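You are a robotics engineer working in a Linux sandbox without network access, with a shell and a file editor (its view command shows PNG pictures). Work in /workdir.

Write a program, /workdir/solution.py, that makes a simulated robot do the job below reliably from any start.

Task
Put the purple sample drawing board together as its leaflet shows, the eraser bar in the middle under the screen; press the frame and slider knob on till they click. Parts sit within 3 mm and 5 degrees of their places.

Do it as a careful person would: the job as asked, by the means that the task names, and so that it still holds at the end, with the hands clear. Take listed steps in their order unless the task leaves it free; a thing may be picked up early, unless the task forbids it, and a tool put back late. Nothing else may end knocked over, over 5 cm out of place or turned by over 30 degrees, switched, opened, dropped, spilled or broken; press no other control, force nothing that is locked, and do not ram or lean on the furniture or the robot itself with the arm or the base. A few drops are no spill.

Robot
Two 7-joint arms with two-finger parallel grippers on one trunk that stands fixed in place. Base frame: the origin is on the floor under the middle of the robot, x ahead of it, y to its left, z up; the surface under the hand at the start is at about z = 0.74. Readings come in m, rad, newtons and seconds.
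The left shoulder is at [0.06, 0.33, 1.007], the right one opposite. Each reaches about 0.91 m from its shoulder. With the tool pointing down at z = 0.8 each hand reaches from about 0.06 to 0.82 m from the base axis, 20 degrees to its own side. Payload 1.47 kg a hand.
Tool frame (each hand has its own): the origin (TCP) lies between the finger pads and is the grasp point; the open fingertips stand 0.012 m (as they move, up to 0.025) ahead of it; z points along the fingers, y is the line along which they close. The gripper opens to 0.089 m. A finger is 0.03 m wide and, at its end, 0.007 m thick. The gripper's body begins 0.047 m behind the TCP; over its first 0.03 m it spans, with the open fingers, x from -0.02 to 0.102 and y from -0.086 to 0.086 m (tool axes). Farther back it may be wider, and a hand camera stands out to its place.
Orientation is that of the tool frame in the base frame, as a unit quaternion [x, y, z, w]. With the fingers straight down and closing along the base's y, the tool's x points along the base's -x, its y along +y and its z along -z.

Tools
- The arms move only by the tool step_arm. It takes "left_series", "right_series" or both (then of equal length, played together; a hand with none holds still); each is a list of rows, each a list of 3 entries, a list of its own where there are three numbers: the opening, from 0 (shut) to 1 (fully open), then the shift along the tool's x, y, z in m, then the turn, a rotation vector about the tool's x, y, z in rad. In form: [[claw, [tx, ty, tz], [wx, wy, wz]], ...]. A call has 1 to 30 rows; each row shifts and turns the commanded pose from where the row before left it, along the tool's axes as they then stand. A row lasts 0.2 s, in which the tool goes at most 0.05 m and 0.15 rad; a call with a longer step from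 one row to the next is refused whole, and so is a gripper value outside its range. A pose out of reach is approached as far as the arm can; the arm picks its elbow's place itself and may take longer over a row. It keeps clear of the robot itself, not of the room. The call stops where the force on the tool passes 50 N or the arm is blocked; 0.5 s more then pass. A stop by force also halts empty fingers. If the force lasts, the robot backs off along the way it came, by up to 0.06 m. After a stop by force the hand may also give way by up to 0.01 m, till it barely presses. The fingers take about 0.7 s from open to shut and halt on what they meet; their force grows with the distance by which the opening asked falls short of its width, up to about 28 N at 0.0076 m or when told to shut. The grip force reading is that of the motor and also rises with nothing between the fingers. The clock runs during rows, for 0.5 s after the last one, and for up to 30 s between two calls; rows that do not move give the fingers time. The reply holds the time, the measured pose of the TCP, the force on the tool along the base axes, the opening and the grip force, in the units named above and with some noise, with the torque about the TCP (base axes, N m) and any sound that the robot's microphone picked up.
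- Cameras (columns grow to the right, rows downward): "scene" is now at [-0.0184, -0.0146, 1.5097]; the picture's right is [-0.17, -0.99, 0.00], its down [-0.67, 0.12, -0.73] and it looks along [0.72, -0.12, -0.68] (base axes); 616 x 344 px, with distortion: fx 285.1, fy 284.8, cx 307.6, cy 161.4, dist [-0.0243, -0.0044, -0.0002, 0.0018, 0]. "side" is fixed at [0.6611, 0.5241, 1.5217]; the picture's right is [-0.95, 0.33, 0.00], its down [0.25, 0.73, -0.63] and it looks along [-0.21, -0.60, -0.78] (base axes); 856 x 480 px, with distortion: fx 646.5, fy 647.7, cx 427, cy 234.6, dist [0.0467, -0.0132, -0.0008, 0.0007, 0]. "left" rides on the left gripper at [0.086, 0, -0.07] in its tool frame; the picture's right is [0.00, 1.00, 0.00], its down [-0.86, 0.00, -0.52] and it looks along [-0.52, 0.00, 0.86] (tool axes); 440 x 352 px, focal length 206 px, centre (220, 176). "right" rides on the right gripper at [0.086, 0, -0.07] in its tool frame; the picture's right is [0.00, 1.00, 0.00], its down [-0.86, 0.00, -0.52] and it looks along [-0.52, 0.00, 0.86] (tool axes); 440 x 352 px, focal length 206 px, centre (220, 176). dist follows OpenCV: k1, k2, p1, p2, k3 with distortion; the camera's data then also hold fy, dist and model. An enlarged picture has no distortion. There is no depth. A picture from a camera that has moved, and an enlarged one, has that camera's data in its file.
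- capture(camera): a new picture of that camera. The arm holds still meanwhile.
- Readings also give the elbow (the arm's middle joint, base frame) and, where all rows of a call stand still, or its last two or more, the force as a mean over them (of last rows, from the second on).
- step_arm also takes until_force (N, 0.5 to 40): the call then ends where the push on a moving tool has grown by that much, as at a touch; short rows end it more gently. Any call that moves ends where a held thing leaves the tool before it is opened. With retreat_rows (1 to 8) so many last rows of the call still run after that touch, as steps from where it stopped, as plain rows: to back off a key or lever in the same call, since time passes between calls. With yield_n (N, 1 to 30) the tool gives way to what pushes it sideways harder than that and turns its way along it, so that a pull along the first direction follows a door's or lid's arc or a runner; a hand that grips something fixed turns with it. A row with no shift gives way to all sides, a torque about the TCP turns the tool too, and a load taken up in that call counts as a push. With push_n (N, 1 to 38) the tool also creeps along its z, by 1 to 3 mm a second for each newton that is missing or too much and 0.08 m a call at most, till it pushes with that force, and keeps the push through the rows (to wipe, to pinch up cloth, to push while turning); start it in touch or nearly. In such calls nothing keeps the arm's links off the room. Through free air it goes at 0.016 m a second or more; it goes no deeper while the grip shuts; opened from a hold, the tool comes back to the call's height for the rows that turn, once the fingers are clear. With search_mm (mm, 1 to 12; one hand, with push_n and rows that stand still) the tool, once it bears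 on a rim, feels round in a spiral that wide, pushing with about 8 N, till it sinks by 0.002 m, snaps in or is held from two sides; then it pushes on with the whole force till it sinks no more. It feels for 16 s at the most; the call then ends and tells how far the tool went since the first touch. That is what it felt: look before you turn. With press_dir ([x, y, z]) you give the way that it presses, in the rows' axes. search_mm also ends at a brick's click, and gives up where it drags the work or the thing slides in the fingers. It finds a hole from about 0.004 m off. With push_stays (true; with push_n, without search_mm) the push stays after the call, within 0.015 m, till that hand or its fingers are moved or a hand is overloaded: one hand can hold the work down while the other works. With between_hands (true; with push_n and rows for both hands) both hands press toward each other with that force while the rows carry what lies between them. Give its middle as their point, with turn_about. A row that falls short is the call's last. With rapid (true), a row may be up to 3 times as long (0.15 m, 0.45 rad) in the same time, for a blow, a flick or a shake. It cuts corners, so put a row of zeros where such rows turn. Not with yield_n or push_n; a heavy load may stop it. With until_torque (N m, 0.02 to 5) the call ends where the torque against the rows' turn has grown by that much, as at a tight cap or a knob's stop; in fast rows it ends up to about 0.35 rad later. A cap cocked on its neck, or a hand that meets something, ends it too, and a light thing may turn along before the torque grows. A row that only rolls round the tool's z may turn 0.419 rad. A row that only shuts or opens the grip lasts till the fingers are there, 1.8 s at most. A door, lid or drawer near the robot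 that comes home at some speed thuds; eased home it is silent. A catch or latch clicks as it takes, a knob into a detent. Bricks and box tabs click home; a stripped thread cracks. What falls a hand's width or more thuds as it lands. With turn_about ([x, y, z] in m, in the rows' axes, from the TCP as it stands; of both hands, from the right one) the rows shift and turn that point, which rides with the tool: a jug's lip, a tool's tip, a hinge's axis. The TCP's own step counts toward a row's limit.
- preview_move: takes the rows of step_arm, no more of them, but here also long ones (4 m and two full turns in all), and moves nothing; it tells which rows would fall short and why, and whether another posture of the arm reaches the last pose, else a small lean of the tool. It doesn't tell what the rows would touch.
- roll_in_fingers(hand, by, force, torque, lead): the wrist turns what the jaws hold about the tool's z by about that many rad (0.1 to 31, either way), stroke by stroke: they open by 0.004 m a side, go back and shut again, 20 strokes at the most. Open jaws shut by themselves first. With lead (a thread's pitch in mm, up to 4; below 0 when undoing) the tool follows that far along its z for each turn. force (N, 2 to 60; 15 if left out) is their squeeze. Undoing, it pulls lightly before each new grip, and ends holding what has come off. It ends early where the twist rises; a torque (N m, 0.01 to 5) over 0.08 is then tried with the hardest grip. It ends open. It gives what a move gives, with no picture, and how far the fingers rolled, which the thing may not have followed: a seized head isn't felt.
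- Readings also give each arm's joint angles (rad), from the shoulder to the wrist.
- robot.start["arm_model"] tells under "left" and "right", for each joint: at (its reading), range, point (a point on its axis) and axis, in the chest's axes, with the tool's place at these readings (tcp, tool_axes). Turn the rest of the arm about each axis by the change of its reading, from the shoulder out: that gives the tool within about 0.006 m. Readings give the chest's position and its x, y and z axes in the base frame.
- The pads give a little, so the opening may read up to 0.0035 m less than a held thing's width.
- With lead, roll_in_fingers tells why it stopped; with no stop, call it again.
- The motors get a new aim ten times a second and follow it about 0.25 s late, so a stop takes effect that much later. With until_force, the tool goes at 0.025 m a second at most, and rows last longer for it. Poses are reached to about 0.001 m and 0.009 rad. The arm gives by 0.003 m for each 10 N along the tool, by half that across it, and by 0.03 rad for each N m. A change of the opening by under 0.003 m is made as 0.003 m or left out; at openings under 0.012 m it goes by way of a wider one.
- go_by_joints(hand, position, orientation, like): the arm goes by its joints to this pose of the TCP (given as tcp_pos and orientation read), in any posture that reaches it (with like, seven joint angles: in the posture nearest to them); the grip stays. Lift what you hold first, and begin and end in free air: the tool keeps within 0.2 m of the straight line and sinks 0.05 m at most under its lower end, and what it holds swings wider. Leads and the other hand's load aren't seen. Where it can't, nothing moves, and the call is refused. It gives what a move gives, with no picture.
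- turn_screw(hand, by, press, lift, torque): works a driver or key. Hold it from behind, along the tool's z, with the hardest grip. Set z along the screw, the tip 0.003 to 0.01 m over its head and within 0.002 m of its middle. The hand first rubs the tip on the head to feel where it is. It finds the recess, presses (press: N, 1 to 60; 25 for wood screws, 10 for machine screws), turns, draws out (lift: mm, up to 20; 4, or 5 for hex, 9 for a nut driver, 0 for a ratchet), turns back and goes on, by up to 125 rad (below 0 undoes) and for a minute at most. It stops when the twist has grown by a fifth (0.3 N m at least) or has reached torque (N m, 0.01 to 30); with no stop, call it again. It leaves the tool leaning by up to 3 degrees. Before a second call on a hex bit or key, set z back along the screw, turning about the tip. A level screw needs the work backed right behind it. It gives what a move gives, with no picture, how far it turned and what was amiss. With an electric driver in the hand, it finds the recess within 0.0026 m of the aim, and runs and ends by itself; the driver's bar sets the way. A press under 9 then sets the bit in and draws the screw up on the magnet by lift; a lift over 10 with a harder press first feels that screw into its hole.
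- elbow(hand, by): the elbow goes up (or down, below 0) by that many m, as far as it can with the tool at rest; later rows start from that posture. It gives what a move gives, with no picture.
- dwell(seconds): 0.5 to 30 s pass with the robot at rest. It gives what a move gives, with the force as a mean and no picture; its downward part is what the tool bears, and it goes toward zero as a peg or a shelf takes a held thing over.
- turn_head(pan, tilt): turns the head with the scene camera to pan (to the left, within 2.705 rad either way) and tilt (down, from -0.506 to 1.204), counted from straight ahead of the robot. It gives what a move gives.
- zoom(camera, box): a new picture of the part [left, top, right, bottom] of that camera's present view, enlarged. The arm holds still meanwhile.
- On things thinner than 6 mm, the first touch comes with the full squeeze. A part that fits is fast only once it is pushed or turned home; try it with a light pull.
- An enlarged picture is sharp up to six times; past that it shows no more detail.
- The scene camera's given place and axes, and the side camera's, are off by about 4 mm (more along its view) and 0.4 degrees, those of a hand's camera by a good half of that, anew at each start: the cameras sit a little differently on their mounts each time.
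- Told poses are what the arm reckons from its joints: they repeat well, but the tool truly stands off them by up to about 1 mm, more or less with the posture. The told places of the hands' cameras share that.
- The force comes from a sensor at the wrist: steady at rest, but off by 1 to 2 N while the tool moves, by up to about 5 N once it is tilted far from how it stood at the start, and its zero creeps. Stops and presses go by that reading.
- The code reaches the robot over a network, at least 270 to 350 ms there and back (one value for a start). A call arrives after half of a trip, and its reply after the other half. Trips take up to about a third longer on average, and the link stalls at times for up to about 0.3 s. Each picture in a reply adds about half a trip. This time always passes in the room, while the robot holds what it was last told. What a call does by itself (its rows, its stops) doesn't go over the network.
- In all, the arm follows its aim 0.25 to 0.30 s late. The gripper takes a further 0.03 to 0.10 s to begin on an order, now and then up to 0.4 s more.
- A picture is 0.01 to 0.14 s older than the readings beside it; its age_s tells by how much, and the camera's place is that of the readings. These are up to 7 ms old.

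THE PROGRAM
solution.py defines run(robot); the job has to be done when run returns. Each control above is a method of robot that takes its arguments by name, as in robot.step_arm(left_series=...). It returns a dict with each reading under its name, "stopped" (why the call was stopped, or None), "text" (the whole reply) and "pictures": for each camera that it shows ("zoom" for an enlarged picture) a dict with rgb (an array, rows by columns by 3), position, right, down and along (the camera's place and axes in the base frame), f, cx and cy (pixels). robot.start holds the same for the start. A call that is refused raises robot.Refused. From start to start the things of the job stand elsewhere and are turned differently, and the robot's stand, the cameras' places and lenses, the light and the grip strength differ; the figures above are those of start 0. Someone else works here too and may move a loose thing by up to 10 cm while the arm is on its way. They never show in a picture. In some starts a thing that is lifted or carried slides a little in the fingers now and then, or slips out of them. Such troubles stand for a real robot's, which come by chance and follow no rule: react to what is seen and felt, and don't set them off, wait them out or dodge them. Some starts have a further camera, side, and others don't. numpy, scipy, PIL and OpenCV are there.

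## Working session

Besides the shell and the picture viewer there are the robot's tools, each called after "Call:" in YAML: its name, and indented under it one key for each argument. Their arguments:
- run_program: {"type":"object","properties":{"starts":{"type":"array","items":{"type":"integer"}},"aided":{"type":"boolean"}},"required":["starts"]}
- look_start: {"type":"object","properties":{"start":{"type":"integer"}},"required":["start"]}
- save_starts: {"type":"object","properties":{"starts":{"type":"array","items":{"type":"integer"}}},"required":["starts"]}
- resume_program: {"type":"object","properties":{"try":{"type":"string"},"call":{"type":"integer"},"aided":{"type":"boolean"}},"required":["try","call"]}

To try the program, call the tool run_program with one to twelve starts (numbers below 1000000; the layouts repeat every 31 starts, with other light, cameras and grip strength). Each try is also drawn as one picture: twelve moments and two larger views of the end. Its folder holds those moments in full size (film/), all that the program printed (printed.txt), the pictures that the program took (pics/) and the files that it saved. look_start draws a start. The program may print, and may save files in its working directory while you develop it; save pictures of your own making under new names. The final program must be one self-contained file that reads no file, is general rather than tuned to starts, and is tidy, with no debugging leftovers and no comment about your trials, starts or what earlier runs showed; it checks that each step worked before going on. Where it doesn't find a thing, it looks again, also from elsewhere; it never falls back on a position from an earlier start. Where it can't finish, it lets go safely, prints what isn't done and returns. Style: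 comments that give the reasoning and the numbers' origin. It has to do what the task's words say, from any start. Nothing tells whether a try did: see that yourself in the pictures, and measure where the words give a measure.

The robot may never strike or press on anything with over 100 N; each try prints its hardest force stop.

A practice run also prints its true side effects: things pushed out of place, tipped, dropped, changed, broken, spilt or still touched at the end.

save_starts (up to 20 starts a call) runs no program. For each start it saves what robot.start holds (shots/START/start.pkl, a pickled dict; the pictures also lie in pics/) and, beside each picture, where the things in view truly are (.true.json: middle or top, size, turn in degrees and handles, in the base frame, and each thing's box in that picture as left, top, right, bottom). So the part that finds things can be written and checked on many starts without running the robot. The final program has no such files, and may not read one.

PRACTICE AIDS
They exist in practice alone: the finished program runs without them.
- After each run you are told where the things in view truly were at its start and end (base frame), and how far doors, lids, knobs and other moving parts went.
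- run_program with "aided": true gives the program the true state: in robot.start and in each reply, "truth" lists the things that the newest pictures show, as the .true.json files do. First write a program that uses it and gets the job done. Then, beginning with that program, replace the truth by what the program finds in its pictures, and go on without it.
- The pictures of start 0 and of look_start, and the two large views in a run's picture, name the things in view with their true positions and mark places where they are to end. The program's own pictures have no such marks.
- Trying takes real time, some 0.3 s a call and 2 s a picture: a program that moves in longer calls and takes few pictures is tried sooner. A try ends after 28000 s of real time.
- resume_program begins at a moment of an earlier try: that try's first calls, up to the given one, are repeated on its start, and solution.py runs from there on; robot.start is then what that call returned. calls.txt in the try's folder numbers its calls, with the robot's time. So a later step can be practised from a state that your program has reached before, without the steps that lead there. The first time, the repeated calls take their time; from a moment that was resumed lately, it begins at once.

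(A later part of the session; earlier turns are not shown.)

```bash
cd /workdir && cat src/e_arm.py src/f_table.py
```

```text
# ---------------------------------------------------------------------------------------------
# The arms
# ---------------------------------------------------------------------------------------------

FULLY_OPEN = 88.8 * MM
PAD = 15.5  # half a finger's width, in mm
EYE = np.array([0.086, 0, -0.07])  # the hand camera's place in the tool frame
GAZE = np.array([-0.515, 0, 0.857])  # and where it looks
CLEAR_GAZE = np.array([-0.375, 0, 0.927])  # 9 degrees farther from the fingers
LONGEST_REACH = 0.638  # from shoulder to wrist, found with preview_move
TOUCH = 4  # N: twice the error of the force reading on the move
HARDEST_PRESS = 35  # N: push fits take 30 at most, and one more step stays under the stop at 50
GIVE = 0.15 * MM  # the arm's give for each N across the tool, from its description


def tip_reach(gap):
    """How far the fingertips stand ahead of the TCP. They swing on links of 55 mm."""
    return -0.03 + np.sqrt(0.055 ** 2 - (gap / 2 - 0.009) ** 2)


def gripper(gap, opening=None):
    """The hand as boxes (low corner, high corner), with the room it needs between gap and opening."""
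    tip, inner, outer = tip_reach(gap) / MM, gap / 2 / MM, (opening or gap) / 2 / MM
    finger = [((-PAD, inner, tip - 40), (PAD, outer + 7, tip)),
              ((-8, outer + 7, tip - 45), (8, outer + 13, tip - 9)),
              ((-14, inner, tip - 60), (14, outer + 24, tip - 40)),
              ((-14, 0, tip - 100), (14, outer + 42, tip - 54))]
    mirrored = [((low[0], -high[1], low[2]), (high[0], -low[1], high[2])) for low, high in finger]
    body, camera = ((-24, -50, -100), (24, 50, -47)), ((24, -16, -100), (108, 16, -66))
    wrist = ((-56, -48, -200), (48, 48, -80))
    return np.array(finger + mirrored + [body, camera, wrist]) * MM


def skin(boxes):
    """Points on the boxes' faces: 5 mm apart near the fingertips and ever wider behind them."""
    points = []
    for low, high in boxes:
        pitch = 5 * MM + 0.12 * (boxes[0, 1, 2] - high[2])
        grid = np.stack(np.meshgrid(*[np.linspace(a, b, 2 + int((b - a) / pitch)) for a, b in zip(low, high)]), -1)
        points.append(grid[((grid == low) | (grid == high)).any(-1)])
    return np.vstack(points)


def pointing_down(yaw, pitch=0.0):
    """The tool with its camera toward yaw, pitched so that the fingers point that way too."""
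    return turn(UP * yaw) @ np.diag([1.0, -1, -1]) @ turn([0, pitch, 0])


def lean_and_yaw(R):
    """Splits the tool's turn into a lean (a level rotation vector) and the yaw of pointing_down."""
    axis = np.cross(-UP, R[:3, 2])
    lean = axis / max(length(axis), 1e-12) * np.arctan2(length(axis), -R[2, 2])
    return lean, yaw_of(turn(-lean) @ R[:3, :3])


class Link:
    """Calls the robot and keeps its newest readings."""

    def __init__(self, robot):
        self.robot, self.readings = robot, dict(robot.start)
        self.clicks = 0  # how many the microphone has picked up

    def __call__(self, control, **arguments):
        try:
            reply = getattr(self.robot, control)(**arguments)
        except self.robot.Refused as refusal:
            raise Trouble(f"{control} was refused: {refusal}") from None
        self.readings.update(reply)
        self.clicks += any(sound in str(reply.get("heard")) for sound in ("snap", "click"))
        return reply


def table_grey(picture):
    """The colour that this camera gives the table: the median of the pale spots on it."""
    view = View.of(picture)
    grid = np.stack(np.meshgrid(np.arange(0.3, 0.8, 0.005), np.arange(-0.5, 0.5, 0.005), TABLE), -1)
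    uv = view.project(grid.reshape(-1, 3))
    column, row = uv[view.shows(uv)].astype(int).T
    pale = (view.hsv[row, column, 1] < 0.3) & (view.hsv[row, column, 2] > 60)
    return np.median(view.rgb[row[pale], column[pale]], axis=0)


class Arm:
    def __init__(self, link, side):
        self.link, self.side = link, side
        self.sign = 1 if side == "left" else -1
        self.shoulder = np.array([0.06, 0.33 * self.sign, 1.007])
        self.aim = self.tool  # rows count from the commanded pose, so it is kept track of
        self.opening = FULLY_OPEN
        self.grey = table_grey(link.readings["pictures"][side])
        self.mount = None  # the correction of the camera's seat, once it has been measured
        self.parked = False

    def reading(self, name):
        return self.link.readings[f"{self.side}_{name}"]

    @property
    def tool(self):
        return pose(self.reading("tcp_pos"), Rotation.from_quat(self.reading("orientation")).as_matrix())

    @property
    def gap(self):
        return float(np.clip(self.reading("finger_gap"), 0, FULLY_OPEN))

    # -- what it can reach

    def heading(self, point):
        return np.arctan2(point[..., 1] - self.shoulder[1], point[..., 0] - self.shoulder[0])

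    def twist(self, yaw, point):
        """About the last joint's angle from the middle of its range: the camera then faces outward."""
        return wrap(yaw - self.heading(point) + 0.2 * self.sign)

    def strain(self, tools):
        """A cost for each tool pose: 0 if it is easy, infinite if it is out of reach."""
        z = tools[..., :3, 2]
        back = self.shoulder - (tools[..., :3, 3] - 0.247 * z)  # the flange is 247 mm behind the TCP
        inward = back - z * (back * z).sum(-1, keepdims=True)
        span = length(back - 0.076 * inward / length(inward)[..., None])  # and the wrist 76 mm beside it
        spare = np.minimum(LONGEST_REACH - span, span - 0.19)
        twist = np.abs(self.twist(yaw_of(tools[..., :3, [1, 0]]) + np.pi / 2, tools[..., :3, 3]))
        cost = (np.maximum(0.04 - spare, 0) / 0.025) ** 2 + (np.maximum(twist - 60 * DEG, 0) / (70 * DEG)) ** 2
        return np.where((spare > 0.007) & (twist < 152 * DEG) & (z[..., 2] < -0.4), cost, np.inf)

    @property
    def contorted(self):
        """Left to itself the arm may roll its upper arm round. In such a posture the hand truly
        stands up to 7 mm off its told pose, and the first joint soon meets its limit."""
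        return abs(self.reading("joint angles")[2]) > 0.75

    def ready_for(self, goal):
        """The pose in free air from which the arm reaches straight out toward the goal."""
        heading = self.heading(goal[:3, 3])
        return pose(self.shoulder + turn(UP * heading) @ (0.5, 0, -0.06), pointing_down(heading))

    def viewpoint(self, point, swing, distance, wanted):
        """The tool pose whose camera looks at the point, swung round it and leaning about as wanted."""
        heading = self.heading(point)
        level_axis = np.array([np.sin(heading), -np.cos(heading), 0])
        leans = np.arange(-20, 51, 10)
        turns = [turn(level_axis * lean * DEG) @ pointing_down(heading + swing) for lean in leans]
        tools = np.array([pose(point - R @ (EYE + CLEAR_GAZE * distance), R) for R in turns])
        cost = self.strain(tools) + 0.03 * np.abs(leans - wanted)
        if not np.isfinite(cost.min()):
            raise Trouble(f"the {self.side} hand can't look there")
        return tools[np.argmin(cost)]

    # -- moving

    def route(self, start, goal, stride=0.04):
        """Poses along the straight line, one a row, that keep the last joint within its range."""
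        (lean0, yaw0), (lean1, yaw1) = lean_and_yaw(start), lean_and_yaw(goal)
        p0, p1 = start[:3, 3], goal[:3, 3]
        swing = self.twist(yaw1, p1) - self.twist(yaw0, p0) + self.heading(p1) - self.heading(p0)
        if abs(wrap(yaw1 - yaw0)) < 20 * DEG:
            swing = wrap(yaw1 - yaw0)
        elif abs(self.twist(yaw0, p0)) > 2.3:  # near the end of the range only the joint tells which end
            joint = self.sign * self.reading("joint angles")[6]
            swing -= 2 * np.pi * np.round((joint - self.twist(yaw0, p0)) / (2 * np.pi))
        rows = int(np.ceil(max(length(p1 - p0) / stride, (abs(swing) + length(lean1 - lean0)) / 0.14, 1e-9)))
        shares = np.arange(1, rows + 1) / rows
        if rows > 3:  # half steps at both ends, for a gentle start and stop
            shares = np.r_[np.arange(rows) + 0.5, rows] / rows
        return [pose(p0 + s * (p1 - p0), turn(lean0 + s * (lean1 - lean0)) @ pointing_down(yaw0 + s * swing))
                for s in shares]

    def rows(self, poses):
        steps = [inverse(a) @ b for a, b in zip([self.aim] + poses, poses)]
        return [[self.opening / FULLY_OPEN, s[:3, 3].tolist(), turn_vector(s).tolist()] for s in steps]

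    def play(self, poses, **options):
        """Runs through the poses. Returns the last reply, which tells if a force ended the move."""
        self.parked = False
        for first in range(0, len(poses), 30):
            batch = poses[first:first + 30]
            reply = self.link("step_arm", **{f"{self.side}_series": self.rows(batch)}, **options)
            self.aim = self.tool if reply["stopped"] or "push_n" in options else batch[-1]
            if reply["stopped"]:
                break
        if reply["stopped"] and ("left the tool" in reply["stopped"] or not options):
            raise Trouble(reply["stopped"])
        return reply

    def swing_to(self, goal):
        """Goes through free air by the joints, into the posture with the elbow straight up."""
        point = goal[:3, 3]
        like = [-self.sign * self.heading(point), 0.2, 0, 1.9, 0, 1.1, self.sign * self.twist(yaw_of(goal), point)]
        try:
            reply = self.link("go_by_joints", hand=self.side, position=point.tolist(), like=np.array(like).tolist(),
                              orientation=Rotation.from_matrix(goal[:3, :3]).as_quat().tolist())
        except Trouble:  # refused, so the posture has to do as it is
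            return self.go(goal, within=0.01)
        self.aim, self.parked = self.tool, False
        if reply["stopped"]:
            raise Trouble(reply["stopped"])

    def go(self, goal, within=1.5 * MM):
        """Goes straight to the goal, then takes up what the readings say is still missing."""
        for _ in range(4):
            self.play(self.route(self.aim, goal))
            error = offset(goal, self.tool)
            miss = max(length(error[:3]), 0.06 * length(error[3:]))  # a turn counts as at a part's end
            if miss < within:
                return
            self.aim = self.tool
        self.aim = goal if miss < 3 * MM else self.tool
        if miss >= 3 * MM:
            raise Trouble(f"the {self.side} arm fell short by {miss / MM:.0f} mm")

    def settle(self, goal, points):
        """Corrects the tool until these points of its frame are straight over their goals.

        The joints move in steps that are worth about 0.5 mm, so it takes some luck and patience.
        """
        for tolerance in np.linspace(0.25, 0.5, 7) * MM:
            error = carry(self.tool, points) - carry(goal, points)
            note("      settle", np.r_[offset(self.tool, goal)[:3] / MM, offset(self.tool, goal)[3:] / DEG], round(abs(error[:, :2]).max() / MM, 2))
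            if abs(error[:, :2]).max() < tolerance and abs(error[:, 2]).max() < 1.2 * MM:
                return
            self.play([nudged(self.aim, 0.7 * offset(goal, self.tool))])

    def rise(self, distance):
        self.play(self.route(self.aim, shifted(self.aim, UP * distance), stride=0.015))

    def lower(self, distance, force=TOUCH, gently=6 * MM):
        """Goes down until it meets the force, the last stretch at 7 mm/s. Returns whether it did."""
        before = self.reading("contact_force")[2]
        fast = max(distance - gently, 0)
        depths = np.r_[np.linspace(0, fast, 1 + int(np.ceil(fast / (5 * MM))))[1:],
                       np.linspace(fast, distance, 2 + int((distance - fast) / (1.4 * MM)))[1:]]
        reply = self.play([shifted(self.aim, -UP * d) for d in depths], until_force=force)
        return bool(reply["stopped"]) or self.reading("contact_force")[2] - before > 0.75 * force

    def press(self, distance):
        """Goes down to a touch and presses ever harder until there is a click, or it is too hard.

        Under a push the arm gives way outward by about half of what it gives upward, and would
        shove the work along. So the aim goes inward as it goes down, and yields to what is left.
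        """
        clicks, unloaded = self.link.clicks, np.array(self.reading("contact_force"))
        if not self.lower(distance, gently=distance):
            raise Trouble("the fingertips met nothing to press")
        touch = self.aim
        inward = -turn(UP * self.heading(touch[:3, 3]))[:, 0]
        for _ in range(14):
            force = self.reading("contact_force") - unloaded
            if self.link.clicks > clicks or force[2] > HARDEST_PRESS:
                break
            self.play([shifted(self.aim, 3 * MM * (0.47 * inward - UP) + GIVE * force * (1, 1, 0))])
        self.play(self.route(self.aim, shifted(touch, UP * 2 * MM), stride=0.01))

    def open_to(self, opening):
        self.opening = float(np.clip(opening, 0, FULLY_OPEN))
        self.play([self.aim])

    # -- seeing

    def look(self, point, size):
        """An enlarged picture that spans at least size round the point.

        The place that is told with a picture differs by about 1 mm from what the tool's reading
        implies. The moves go by that reading, so the camera's place is taken from it, too.
        """
        self.link("dwell", seconds=0.5)  # the arm creeps by up to 0.7 mm after a long move
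        tool = self.tool
        axes = np.column_stack([(0, 1, 0), np.cross(GAZE, (0, 1, 0)), GAZE])
        x, y, z = (carry(inverse(tool), point) - EYE) @ axes
        frame = np.array([220, 176])  # half the picture, whose focal length is 206 px
        half = frame * np.clip(206 * size / 2 / z / frame[1], 1 / 6, 1)
        middle = np.clip(frame + 206 * np.array([x, y]) / z, half, 2 * frame - half)
        reply = self.link("zoom", camera=self.side, box=np.r_[middle - half, middle + half].tolist())
        picture = {**reply["pictures"]["zoom"], "position": carry(tool, EYE)}
        view = View.of(picture, self.grey, np.eye(4) if self.mount is None else self.mount)
        view.in_front = [(tool, np.block([[np.eye(3), -high[:, None]], [-np.eye(3), low[:, None]]]))
                         for low, high in gripper(self.gap)[:8]]
        return view


# ---------------------------------------------------------------------------------------------
# The table: where the parts are, and how high things stand
# ---------------------------------------------------------------------------------------------

class Relief:
    """The height above the table of whatever stands there, in cells of 1 mm."""

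    CORNER = np.array([0.1, -0.8])
    SHAPE = (1600, 1100)  # rows along y, columns along x

    def __init__(self, heights=None):
        self.heights = np.zeros(self.SHAPE, np.float32) if heights is None else heights

    def fill(self, points, height):
        cells = np.round((points[:, :2] - self.CORNER) / MM * 16).astype(np.int32)
        cv2.fillPoly(self.heights, [cells], float(height), shift=4)

    def add(self, points):
        self.fill(points[ConvexHull(points[:, :2]).vertices], points[:, 2].max() - TABLE)

    def widened(self, margin):
        return Relief(grown(self.heights, margin / MM))

    def clearance(self, points):
        """How far each point is above what stands under it."""
        column, row = np.moveaxis(((points[..., :2] - self.CORNER) / MM + 0.5).astype(int), -1, 0)
        under = self.heights[np.clip(row, 0, self.SHAPE[0] - 1), np.clip(column, 0, self.SHAPE[1] - 1)]
        return points[..., 2] - TABLE - under

    def headroom(self, poses, points):
        """The least clearance of a body, given by its points, at each of the poses."""
        return np.concatenate([
            self.clearance(points @ some[:, :3, :3].transpose(0, 2, 1) + some[:, None, :3, 3]).min(1)
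            for some in np.array_split(np.asarray(poses).reshape(-1, 4, 4), 1 + len(poses) // 500)])

    def hides(self, points, eye):
        rays = (eye - points) / length(eye - points)[:, None]
        steps = np.arange(1, 50, 1.5)[:, None, None] * MM
        return (self.clearance(points + steps * rays) < -0.5 * MM).any(0)


RAIL_HEIGHT, REST_HEIGHT = 16 * MM, 20 * MM  # the wooden rest's rails, and the stops on them
STRANGER_HEIGHT = 55 * MM  # anything else; the sign letters beside the job are 50 mm tall
LEAFLET_SLOPE = 1.5  # the leaflets lean back by about 35 degrees


def stitched(pictures, grey):
    """One view from enlarged pictures that were taken from the same place."""
    tiles = [View.of(picture, grey) for picture in pictures]
    f = tiles[0].f
    low = np.min([-t.centre * f / t.f for t in tiles], 0)
    high = np.max([(t.size - 1 - t.centre) * f / t.f for t in tiles], 0)
    rgb = np.ones((*(high - low).astype(int)[::-1], 3), np.float32)
    for t in tiles:
        to_whole = np.column_stack([np.eye(2) * f / t.f, -t.centre * f / t.f - low])
        cv2.warpAffine(t.rgb, to_whole, rgb.shape[1::-1], rgb, borderMode=cv2.BORDER_TRANSPARENT)
    return View(rgb, tiles[0].camera, f, -low)


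def evenly_lit(view):
    """The view without the lamps' bright patches on the table, which would pass for white things."""
    _, saturation, value = cv2.split(view.hsv)
    bare = (saturation < 0.2) & (value > 0.7) & (value < 1.4)
    bare[:max(int(view.project((0.75, 0, TABLE))[1]), 0)] = False  # farther back stand the leaflets
    total, weight = [cv2.GaussianBlur(np.float32(image), (0, 0), 30) + 0.01 for image in (value * bare, bare)]
    return View(view.rgb / np.maximum(total / weight, 1)[..., None], view.camera, view.f, view.centre)


def expanse(view, colour, least, longest=np.inf):
    """The mask of the large things of a colour: over least squared, and no longer than longest."""
    spots = cv2.morphologyEx(view.mask(colour).view(np.uint8), cv2.MORPH_CLOSE, disc(2))
    mask = np.zeros_like(spots)
    for contour in cv2.findContours(spots, cv2.RETR_EXTERNAL, cv2.CHAIN_APPROX_SIMPLE)[0]:
        hull = cv2.convexHull(contour)
        if cv2.contourArea(hull) > 100:
            flat = np.float32([view.on_level(uv, TABLE)[:2] for uv in hull[:, 0]])
            if cv2.contourArea(flat) > least ** 2 and max(cv2.minAreaRect(flat)[1]) < longest:
                cv2.fillConvexPoly(mask, hull, 1)
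    return mask.view(bool)


class Overview:
    """A wide view of the table, with the leaflets (which show parts, too) and the rest in it."""

    def __init__(self, view):
        self.view = view
        self.leaflets = expanse(view, "white", 0.14)  # the screen is 83 mm squared
        self.rest = expanse(view, "wood", 0.1, 0.29) & ~self.leaflets  # 124 by 230 mm

    def sightings(self, part, relief):
        """(likeness, pose) for every spot that could be the part, the best first."""
        view, found = self.view, []
        spots = [(look, light, spot) for look in part.looks for light in lights(look.colour)
                 for spot in blobs(view, look.colour, light)]
        for look, light, spot in spots:
            column, row = np.clip(spot[np.argmax(spot[:, 1])].astype(int), 0, view.size - 1)
            point = view.on_level(centroid(spot), TABLE)
            known = any(likeness > 0.85 and length(T[:2, 3] - point[:2]) < 0.04 for likeness, T in found)
            if known or self.leaflets[row, column] or not 0.2 < point[0] < 0.97:
                continue
            if not plausible(view, look, spot, point, light):
                continue
            floor = TABLE + max(RAIL_HEIGHT * self.rest[row, column], -relief.clearance(point))
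            best = 0, None
            # With more turns to choose from any spot looks more like the part: hence the handicaps.
            for tilts, handicap in [((0,), 0), (LEANING, 0.04), (FALLEN, 0.1)][:1 if part is CASE else 3]:
                for shape, T in match_shape(look, [view], [spot], attitudes(look, tilts), floor)[:2]:
                    if shape > 0.55 and best[0] < 0.85 - handicap:
                        fit = Fit(part, T, [view], spread(3, 1, 1 + handicap * 100, 8), 6 * MM)
                        best = max(best, ((shape + fit.score) / 2 - handicap, fit.T), key=lambda b: b[0])
            if best[0] > 0.5:
                found.append(best)
        return sorted(found, key=lambda f: -f[0])


class Table:
    def __init__(self):
        self.poses = {}  # where each thing was last seen
        self.seated = []
        self.rest = Relief()
        self.strangers = Relief()

    def place_case(self, T):
        """What sits in the case goes with it."""
        for part in self.seated:
            self.poses[part] = T @ inverse(self.poses[CASE]) @ self.poses[part]
        self.poses[CASE] = T

    def middle(self, part):
        return carry(self.poses[part], part.middle)

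    def parts_relief(self, without=None):
        without, relief = np.ravel(without), Relief()
        if CASE not in without and CASE in self.poses:
            relief.add(carry(self.poses[CASE], CASE.corners))
            for outline, floor in HOLLOWS:
                relief.fill(carry(self.poses[CASE], at_height(outline, 0) * MM), floor * MM)
        solids = [carry(T, solid) for part, T in self.poses.items() if part not in (CASE, *without)
                  for solid in part.solids]
        on_top = Relief()
        for solid in sorted(solids, key=lambda s: s[:, 2].max()):
            on_top.add(solid)
        return Relief(np.maximum(relief.heights, on_top.heights))

    def relief(self, without=None, rest=REST_HEIGHT):
        return Relief(np.maximum.reduce([self.parts_relief(without).heights, self.strangers.heights,
                                         np.minimum(self.rest.heights, np.float32(rest))]))

    def map_the_rest(self, overview):
        """Gives a height to all that is neither table nor part.

        The view is laid flat on the table. That stretches each thing away from the camera, which
        errs on the safe side.
        """
        view = overview.view
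        _, saturation, value = cv2.split(view.hsv)
        parts = np.any([view.cover(part.solids, T) for part, T in self.poses.items()], axis=0)
        explained = grown(parts, 7) | grown(overview.rest | overview.leaflets, 3)
        strange = ((saturation > 0.25) | (value > 1.3) | (value < 0.4)) & (explained == 0)
        x, y = np.meshgrid(*[np.arange(n) * MM + c for n, c in zip(Relief.SHAPE[::-1], Relief.CORNER)])
        uv = view.project(np.dstack([x, y, np.full_like(x, TABLE)]))
        on_table = view.shows(uv) & (x > 0.25)  # the table's front edge is at about x = 0.22
        rest, strange, leaflets = [cv2.morphologyEx(sample(mask.view(np.uint8), uv) * on_table, cv2.MORPH_OPEN, disc(2))
                                   for mask in (overview.rest, strange, overview.leaflets)]
        behind_foot = np.cumsum(np.maximum.accumulate(leaflets, axis=1), axis=1) * MM
        self.rest = Relief(np.float32(rest * REST_HEIGHT))
        self.strangers = Relief(np.float32(np.maximum(grown(strange, 3) * STRANGER_HEIGHT,
                                                      np.minimum(LEAFLET_SLOPE * behind_foot, 0.3))))
```

```bash
cd /workdir && cat src/g_plan.py; cat src/z_dev.py; cat exp.py dev_resume.py
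```

```text
# ---------------------------------------------------------------------------------------------
# Where each part belongs, and how to take it there
# ---------------------------------------------------------------------------------------------

class Seat:
    """A part's place in the case (mm).

    entry: how far above it the part meets the rim. stuck: a part that stops higher above it than
    this has not gone in. drop: from how far above it the part may be let go, because the fingers
    don't fit into its hollow.
    """

    def __init__(self, position, entry, stuck, yaw=0.0, drop=0.0):
        self.T = pose(np.array(position) * MM, yaw=yaw)
        self.entry, self.stuck, self.drop = entry * MM, stuck * MM, drop * MM


SEATS = {ERASER: Seat((0, -13, 5.2), 14.8, 6),
         SCREEN: Seat((0, 8, 12), 8, 6.8, drop=6),
         STAMPS[0]: Seat((-96, 33, 13), 7, 4.8),
         STAMPS[1]: Seat((-96, -1, 13), 7, 4.8),
         STAMPS[2]: Seat((-96, -36, 13), 7, 4.8),
         FRAME: Seat((0, 8, 12.8), 7.2, 5.5),
         KNOB: Seat((0, -52, 21.7), 7.5, 5),
         STYLUS: Seat((96, -1.4, 20), 5.5, 4.8, yaw=np.pi / 2, drop=3.6)}
PEG = np.array([0, -39, 20]) * MM  # the part of the eraser bar that takes the knob


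class Hold:
    """All the grips on one spot of a part: poses of the tool in the part's frame, with costs.

    The pads close on width, may reach down to the height lowest and bear up to the height top
    (mm). Pitching or rolling the tool lengthens the arm's reach but leaves less of the pads on the
    part. best: how far ahead of the pads' middle the spot should be; ahead, the camera sees more.
    """

    def __init__(self, spot, width, lowest, top, yaws, best=0, cost=0.0, rolls=(0,)):
        self.width, self.opening = width * MM, (width + 9) * MM
        self.skin = skin(gripper(self.width, self.opening))
        self.release_skin = skin(gripper(self.width, self.width + 4 * MM))
        grips, costs = [], []
        for pitch, roll, ahead in itertools.product([*PITCHES, *STEEP_PITCHES], np.array(rolls) * DEG, (-11, -6, 0, 7)):
            rise = (PAD + ahead * np.sign(pitch)) * abs(np.sin(pitch))
            depth = top - lowest - rise
            for yaw in yaws if depth > max(1.5, 0.35 * (top - lowest)) else ():
                R = pointing_down(yaw * DEG, pitch) @ turn([roll, 0, 0])
                point = np.r_[spot, lowest + rise - 0.2 * width * abs(roll)] * MM
                grips.append(pose(point - R @ (ahead * MM, 0, tip_reach(self.width)), R))
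                costs.append(cost + abs(pitch) / (30 * DEG) + abs(roll) / (2 * DEG)
                             + 1.5 * rise / depth + abs(ahead - best) / 16)
        self.grips, self.costs = np.array(grips), np.array(costs)


class Push:
    """Tool poses in which the fingertips, gap apart, bear on a part's top, evenly about its middle."""

    def __init__(self, gap, top, yaws):
        self.opening, self.skin = gap, skin(gripper(gap))
        grips, costs = [], []
        for pitch, yaw in itertools.product(PITCHES, yaws):
            R = pointing_down(yaw * DEG, pitch)
            lowest = (-PAD * MM * np.sign(pitch), 0, tip_reach(gap))
            grips.append(pose(UP * top * MM - R @ lowest, R))
            costs.append(abs(pitch) / (30 * DEG) + 0.5 * bool(pitch))
        self.grips, self.costs = np.array(grips), np.array(costs)


class Lift:
    """Grips across the handle of a part that has fallen over and lies at pose T.

    The handle is taken at the pads' rear corner, which is the lowest once the hand has pitched
    forward to stand the part up.
    """

    def __init__(self, T, handle, width):
        self.width, self.opening = width * MM, (width + 9) * MM
        self.skin = skin(gripper(self.width, self.opening))
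        axis = np.arctan2(T[1, 2], T[0, 2])
        yaws = np.arange(0, 360, 15 if tilt_of(T) > 165 * DEG else 180) * DEG + axis
        turns = [pointing_down(yaw, pitch * DEG) for yaw in yaws for pitch in (-10, -5, 0, 10, 20, 30)]
        spots = [(x * MM, 0, tip_reach(self.width) - 3.5 * MM) for x in (-9.5, 9.5)]
        grips = [pose(carry(T, np.array(handle) * MM) - R @ spots[int(R[:, 0] @ T[:3, 2] < -0.3)], R) for R in turns]
        self.grips, self.costs = inverse(T) @ np.array(grips), np.zeros(len(grips))


class Wing:
    """Grips with the pads' rear corner on a wing of the eraser bar, when that lies on its back.

    They close along the bar, so pitching the hand rolls it onto its side and frees its peg.
    """

    def __init__(self):
        self.width, self.opening = 5.5 * MM, 14.5 * MM
        self.skin = skin(gripper(self.width, self.opening))
        grips, corner = [], (-PAD * MM, 0, tip_reach(self.width))
        for x, y, pitch in itertools.product((-7.3, 7.3), (-41.75, 41.75), (-8, 0, 8)):
            R = turn(UP * np.pi * (x < 0)) @ turn([0, pitch * DEG, 0])
            grips.append(pose(np.array([x, y, 4.6]) * MM - R @ corner, R))
        self.grips = np.array(grips)
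        self.costs = 12 * np.abs(self.grips[:, 2, 0])  # a pitched pad reaches down to what the bar lies on


PITCHES = np.arange(-24, 41, 8) * DEG
STEEP_PITCHES = np.array([48, 56, 62]) * DEG  # good enough only for fetching a far part nearer
ALL_ROUND, ALONG_X, ALONG_Y = range(0, 360, 15), (0, 180), (90, 270)
HOLDS = {
    # The bar between flat pads can't turn; the peg serves where the bar can't be got at.
    ERASER: [Hold((0, y), 12, 1.3, 5.6, ALONG_Y, cost=abs(y) / 50) for y in (-15, 0, 15)]
    + [Hold((0, -39), 10.6, 7.5, 16, ALL_ROUND, cost=1.5), Hold((0, -39), 7, 17, 23, ALL_ROUND, cost=4)],
    # Only the screen's upper part is taken, so that the rest is in the recess when it is let go.
    SCREEN: [Hold((0, 0), 58, 2.8, 7, ALONG_X, rolls=(0, -1.5, 1.5, -3, 3, -4, 4))]
    + [Hold((x, 0), 58, 2.8, 7, ALONG_X, cost=6) for x in (-40, 40)],
    FRAME: [Hold((x, y), 22, 9, 14.5, ALONG_X, cost=abs(x) / 30) for x in (-26, 0, 26) for y in (-36, 36)]
    + [Hold((x, 0), 21, 9, 14.5, ALONG_Y, cost=2) for x in (-65.5, 65.5)],
    KNOB: [Hold((0, 0), 21, 3, 11.5, ALL_ROUND, best=7), Hold((0, 0), 21, 7.5, 11.5, ALL_ROUND, best=7, cost=2)],
    STYLUS: [Hold((x, 0), 11, -2.8, 0, ALONG_X, cost=abs(x - 3) / 5) for x in (3, -20, 30)],
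    **dict.fromkeys(STAMPS, [Hold((0, 0), 12.4, 10.5, 21, ALL_ROUND, best=7),
                             Hold((0, 0), 12.4, 15.5, 21, ALL_ROUND, best=7, cost=4)])}

# Half-open fingers splay under a push, so they are used shut or wide open. Wide open they bear
# on the frame's two long walls if they stand at a slant to it.
PUSHES = {FRAME: [Push(FULLY_OPEN, 16, [a + b for a in ALONG_X for b in (-45, -35, -25, 25, 35, 45)])],
          KNOB: [Push(0, 14.8, ALL_ROUND)]}
HANDLES = {ERASER: ((0, -39, 13), 10.6), KNOB: ((0, 0, 6.5), 21), **dict.fromkeys(STAMPS, ((0, 0, 16.5), 12.4))}

Plan = collections.namedtuple("Plan", "cost arm hold grip target staged")
STAGING_COST = 3.5  # a second carry is one more chance to slip: it has to save a poor grip


class Planner:
    """Chooses the arm and the grip, and a stop on the table if no one grip serves both ends."""

    def __init__(self, table, arms, part, holds=HOLDS):
        self.table, self.arms, self.part, self.holds = table, arms, part, holds[part]
        self.choices = [(hold, grip) for hold in self.holds for grip in hold.grips]
        self.grip_costs = (np.concatenate([hold.costs for hold in self.holds])
                           + 0.3 * np.array([[arm.parked] for arm in arms]))
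        relief = table.relief(without=part)
        self.close, self.roomy = relief.widened(1.5 * MM), relief.widened(6 * MM)

    def costs(self, poses, close, drop=0.0, releasing=False):
        """By pose of the part, arm and grip: the cost of having the hand there."""
        costs = []
        for hold in self.holds:
            tools = np.asarray(poses)[:, None] @ hold.grips
            strain = np.stack([arm.strain(tools) for arm in self.arms], 1)
            reached = np.isfinite(strain).any(1)
            points = hold.release_skin if releasing else hold.skin
            crowding = np.full(reached.shape, np.inf)
            if reached.any():
                crowding[reached] = np.where(close.headroom(tools[reached], points) + drop < 0.2 * MM, np.inf,
                                             np.clip(-self.roomy.headroom(tools[reached], points) / (5 * MM), 0, 2))
            costs.append(strain + crowding[:, None])
        return np.concatenate(costs, -1)

    def free_spots(self, seat):
        """Places on the bare table that both hands reach, those with the least detour first."""
        room = cv2.distanceTransform((self.roomy.heights == 0).view(np.uint8), cv2.DIST_L2, 3) * MM
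        spots = np.array([(x, y, TABLE) for x in np.arange(0.36, 0.62, 0.03) for y in np.arange(-0.15, 0.16, 0.03)])
        column, row = ((spots[:, :2] - Relief.CORNER) / MM).astype(int).T
        lack = np.maximum(self.part.radius + 30 * MM - room[row, column], 0)
        far = np.maximum(np.max([length(spots - arm.shoulder) for arm in self.arms], 0) - 0.66, 0)
        detour = length(spots - self.table.middle(self.part)) + length(spots - seat[:3, 3])
        return spots[np.argsort(detour + 5 * far + 30 * lack)]

    def cheapest(self, costs, targets, staged=False):
        target, arm, choice = np.unravel_index(np.argmin(costs), costs.shape)
        return Plan(costs.min(), self.arms[arm], *self.choices[choice], targets[target], staged)

    def in_place(self):
        """The cheapest Plan for getting at the part where it is."""
        poses = [self.table.poses[self.part]]
        return self.cheapest(self.costs(poses, self.close) + self.grip_costs, poses)

    def taking(self, shunned):
        """By arm and grip: the cost of taking the part. shunned: tool poses at which that failed."""
        T, relief = self.table.poses[self.part], self.close
        if self.table.rest.clearance(np.r_[T[:2, 3], TABLE]) < 0:
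            # The rest is known only as a block, so it counts no higher than what lies on it.
            lowest = carry(T, self.part.corners)[:, 2].min() - TABLE
            relief = self.table.relief(self.part, rest=max(lowest - 1.5 * MM, 0)).widened(1.5 * MM)
        costs = self.costs([T], relief)[0] + self.grip_costs
        for failed in shunned:
            costs += 3 * np.array([length(offset(T @ grip, failed) * (1, 1, 1, 0.03, 0.03, 0.03)) < 0.02
                                   for _, grip in self.choices])
        return costs

    def plan(self, seat, shunned=()):
        """The cheapest Plan for bringing the part to the pose seat."""
        part, taking = self.part, self.taking(shunned)
        seats = part.twins(seat)
        seating = self.costs(seats, self.close, SEATS[part].drop, releasing=True)
        seating[..., [grip[2, 0] > np.sin(PITCHES[-1] + DEG) for _, grip in self.choices]] = np.inf
        plans = [self.cheapest(taking + seating, seats)]
        if plans[0].cost > STAGING_COST:
            spot = self.free_spots(seat)[0]
            stops = np.array([part.resting(pose(spot, yaw=yaw), TABLE) for yaw in np.arange(12) * 30 * DEG])
            stopping = self.costs(stops, self.close)
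            onward = (stopping + seating.min(0) + self.grip_costs).min((1, 2), keepdims=True)
            plans.append(self.cheapest(taking + stopping + onward + STAGING_COST, stops, staged=True))
        return min(plans, key=lambda plan: plan.cost)

    def righting(self, shunned):
        """The Plan that leaves a fallen part as nearly upright as can be, for it to tip back by itself.

        The hand pitches outward by 56 degrees, where the wrist still clears the table. A part that
        points the wrong way for this is only put down in a better direction.
        """
        taking, plans = self.taking(shunned), []
        for spot in self.free_spots(self.table.poses[self.part])[:40:4]:
            for arm, costs in zip(self.arms, taking):
                for (hold, grip), cost in zip(self.choices, costs):
                    for swing, pitch in ((0, 56), (90, 0)) if np.isfinite(cost) else ():
                        R = pointing_down(arm.heading(spot) + swing * DEG, pitch * DEG) @ grip[:3, :3].T
                        stop = self.part.resting(pose(spot, R), TABLE)
                        if self.roomy.headroom([stop @ grip], hold.skin) > -2 * MM:
                            total = cost + arm.strain(stop @ grip) + tilt_of(stop) / (8 * DEG)
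                            plans.append(Plan(total, arm, hold, grip, stop, True))
        return min(plans, key=lambda plan: plan.cost, default=Plan(np.inf, *[None] * 5))


# ------------------------------------ development hooks (not in the final program)
import os, pickle, time, traceback
np.set_printoptions(suppress=True, precision=2, linewidth=900)
_LOG = open("log.txt", "a", buffering=1)
_S = dict(calls=0, pics=0, job=None, fits=[], t=time.time())
def note(*a):
    print(f"[{_S['calls']}]", *a, file=_LOG)
_call = Link.__call__
def _logged(self, control, **k):
    r = _call(self, control, **k); _S['calls'] += 1
    opts = {a: b for a, b in k.items() if 'series' not in a and a not in ('box', 'press_dir')}
    if control == 'step_arm' and (opts or r['stopped'] or 'heard' in r):
        h = 'left' if 'left_series' in k else 'right'
        extra = [l for l in r['text'].split('\n') if not l.startswith(('left_', 'right_', 'chest', 'head', 'clock', 'left joints', 'right joints'))]
        note('   ', h[0], opts, 'F', r[h + '_contact_force'], 'gap', r[h + '_finger_gap'], 'z', r[h + '_tcp_pos'][2], ' | '.join(extra).replace('; the commanded pose is now the measured one', '').replace('the force on the tool changed by as much as was asked', 'touch')[:360])
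    return r
Link.__call__ = _logged
_look = Arm.look
def _look2(self, point, size):
    v = _look(self, point, size); v.n = _S['calls']; return v
Arm.look = _look2
_fit = Fit.__init__
def _fit2(self, part, guess, views, unsure, reach, relief=None, **k):
    _fit(self, part, guess, views, unsure, reach, relief, **k)
    if hasattr(views[0], 'n'): _S['fits'].append((self, part.look_at(guess), guess, views, relief))
Fit.__init__ = _fit2
def _flush():
    groups = {}
    for f in _S['fits']: groups.setdefault((f[3][0].n, f[1].name), []).append(f)
    _S['fits'] = []
    os.makedirs('ov', exist_ok=True)
    for (n, name), fs in groups.items():
        fit = best_of([f[0] for f in fs]); fit, part, guess, views, relief = next(f for f in fs if f[0] is fit)
        d = offset(fit.T, fs[0][2])
        note(f'    fit {n} {name}', np.array([f[0].score for f in fs]), fit.count, 'd', np.r_[d[:3] / MM, d[3:] / DEG], 'z', round((fit.T[2, 3] - TABLE) / MM, 1), 'tilt', round(tilt_of(fit.T) / DEG, 1))
        for v in views:
            im = np.clip(v.rgb * 140, 0, 255).astype(np.uint8)[..., ::-1].copy()
            cam = v.camera @ fit.mount
            keep = v.in_front
            if part is not CASE: v.in_front = keep[:8]
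            P, uv, N, t = edge_points(part, fit.T, v, cam, relief); v.in_front = keep
            if len(P):
                e, ok = nearest_edges(v, uv, N, 2.5, v.tint(part.colour), t)
                for p, o in zip(uv, ok & (abs(e) < 1.1)): cv2.circle(im, tuple(np.round(p * 16).astype(int)), 10, (0, 255, 0) if o else (0, 0, 255), -1, shift=4)
            cv2.imwrite(f'ov/{v.n:03d}_{name.split()[0]}.jpg', im)
def _wrap(cls, name, show=None):
    f = getattr(cls, name)
    def g(self, *a, **k):
        if show is None: note(name, *[getattr(x, 'name', getattr(x, 'side', '')) for x in a], f"t={_S['job'].link.readings['clock']:.0f}" if _S['job'] else '')
        try:
            r = f(self, *a, **k)
            if show: show(self, r, *a)
            return r
        except Trouble as t:
            if not hasattr(t, 'told'): t.told = 1; note('TROUBLE', name, t)
            raise
        finally: _flush()
    setattr(cls, name, g)
for _n in ('survey', 'measure_case', 'locate', 'grasp', 'insert', 'set_down', 'install', 'recover', 'press_home', 'search', 'inspect'):
    if hasattr(Job, _n): _wrap(Job, _n)
_wrap(Job, 'refit_case', lambda s, r, *a: None)
def _plan(s, p, *a):
    if p.arm is None: return note("  plan none")
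    note(f"  plan {p.arm.side} hold {s.holds.index(p.hold)} pitch {np.degrees(np.arcsin(p.grip[2, 0])):.0f} roll {np.degrees(np.arcsin(p.grip[2, 1])):.0f} cost {p.cost:.1f} staged {p.staged} tilt after {tilt_of(p.target) / DEG:.0f}")
for _n in ('plan', 'in_place', 'righting'): _wrap(Planner, _n, _plan)
_wrap(Arm, 'go', lambda s, r, goal, *a: note('    go miss', np.r_[offset(s.tool, goal)[:3] / MM, offset(s.tool, goal)[3:] / DEG]) if os.environ.get('GO') else None)
def _sight(s, r, ov):
    note('  sighted', {p.name[:3]: tuple(int(x) for x in s.table.middle(p) * 1e3 - (0, 0, 740)) + (int(tilt_of(T) / DEG),) for p, T in s.table.poses.items()})
    cv2.imwrite(f"ov/{_S['calls']:03d}_survey.jpg", np.clip(ov.view.rgb * 140, 0, 255).astype(np.uint8)[..., ::-1])
_wrap(Job, 'sight_parts', _sight)
_lal = Job.look_at_load
def _lal2(self, arm):
    v = _lal(self, arm); os.makedirs('held', exist_ok=True)
    pickle.dump(dict(part=self.load[0].name, held=self.load[1], tool=arm.tool, rgb=v.rgb.astype(np.float16), camera=v.camera, f=v.f, centre=v.centre,
                     in_front=v.in_front, gap=arm.gap, poses={p.name: T for p, T in self.table.poses.items()}), open(f'held/{v.n:03d}.pkl', 'wb'))
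    return v
Job.look_at_load = _lal2
_init = Job.__init__
def _init2(self, robot):
    _init(self, robot); _S['job'] = self; os.makedirs('ov', exist_ok=True)
Job.__init__ = _init2
_run = run
def run(robot):
    try: _run(robot)
    except Exception: note(traceback.format_exc()); raise
    finally: note('mounts', [None if a.mount is None else offset(a.mount, np.eye(4)) * 1e3 for a in _S['job'].arms], 'real', round(time.time() - _S['t']))


def run(robot):
    try:
        job = resumed_job(robot, 0)
        for k in range(4):
            try:
                job.install(ERASER); print("installed"); break
            except Trouble as t:
                print(t); job.setbacks += 1; job.recover(); job.survey()
        job.withdraw()
    except Exception: note(traceback.format_exc()); raise
    finally: note('mounts', [None if a.mount is None else offset(a.mount, np.eye(4)) * 1e3 for a in _S['job'].arms])

def resumed_job(robot, seated, open_first=True):
    pics = {c: robot.capture(camera=c)["pictures"][c] for c in ("left", "right")}
    robot.start["pictures"] = pics
    job = Job(robot)
    for arm in job.arms:
        arm.opening = FULLY_OPEN
    job.survey()
    for p in PARTS[:seated]:
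        job.table.poses[p] = job.seat(p); job.table.seated.append(p)
    return job
def tell(r):
    note("TEXT", " | ".join(l for l in r['text'].split('\n') if not l.startswith(('left_', 'right_', 'chest', 'head', 'clock', 'left joints', 'right joints'))))
```

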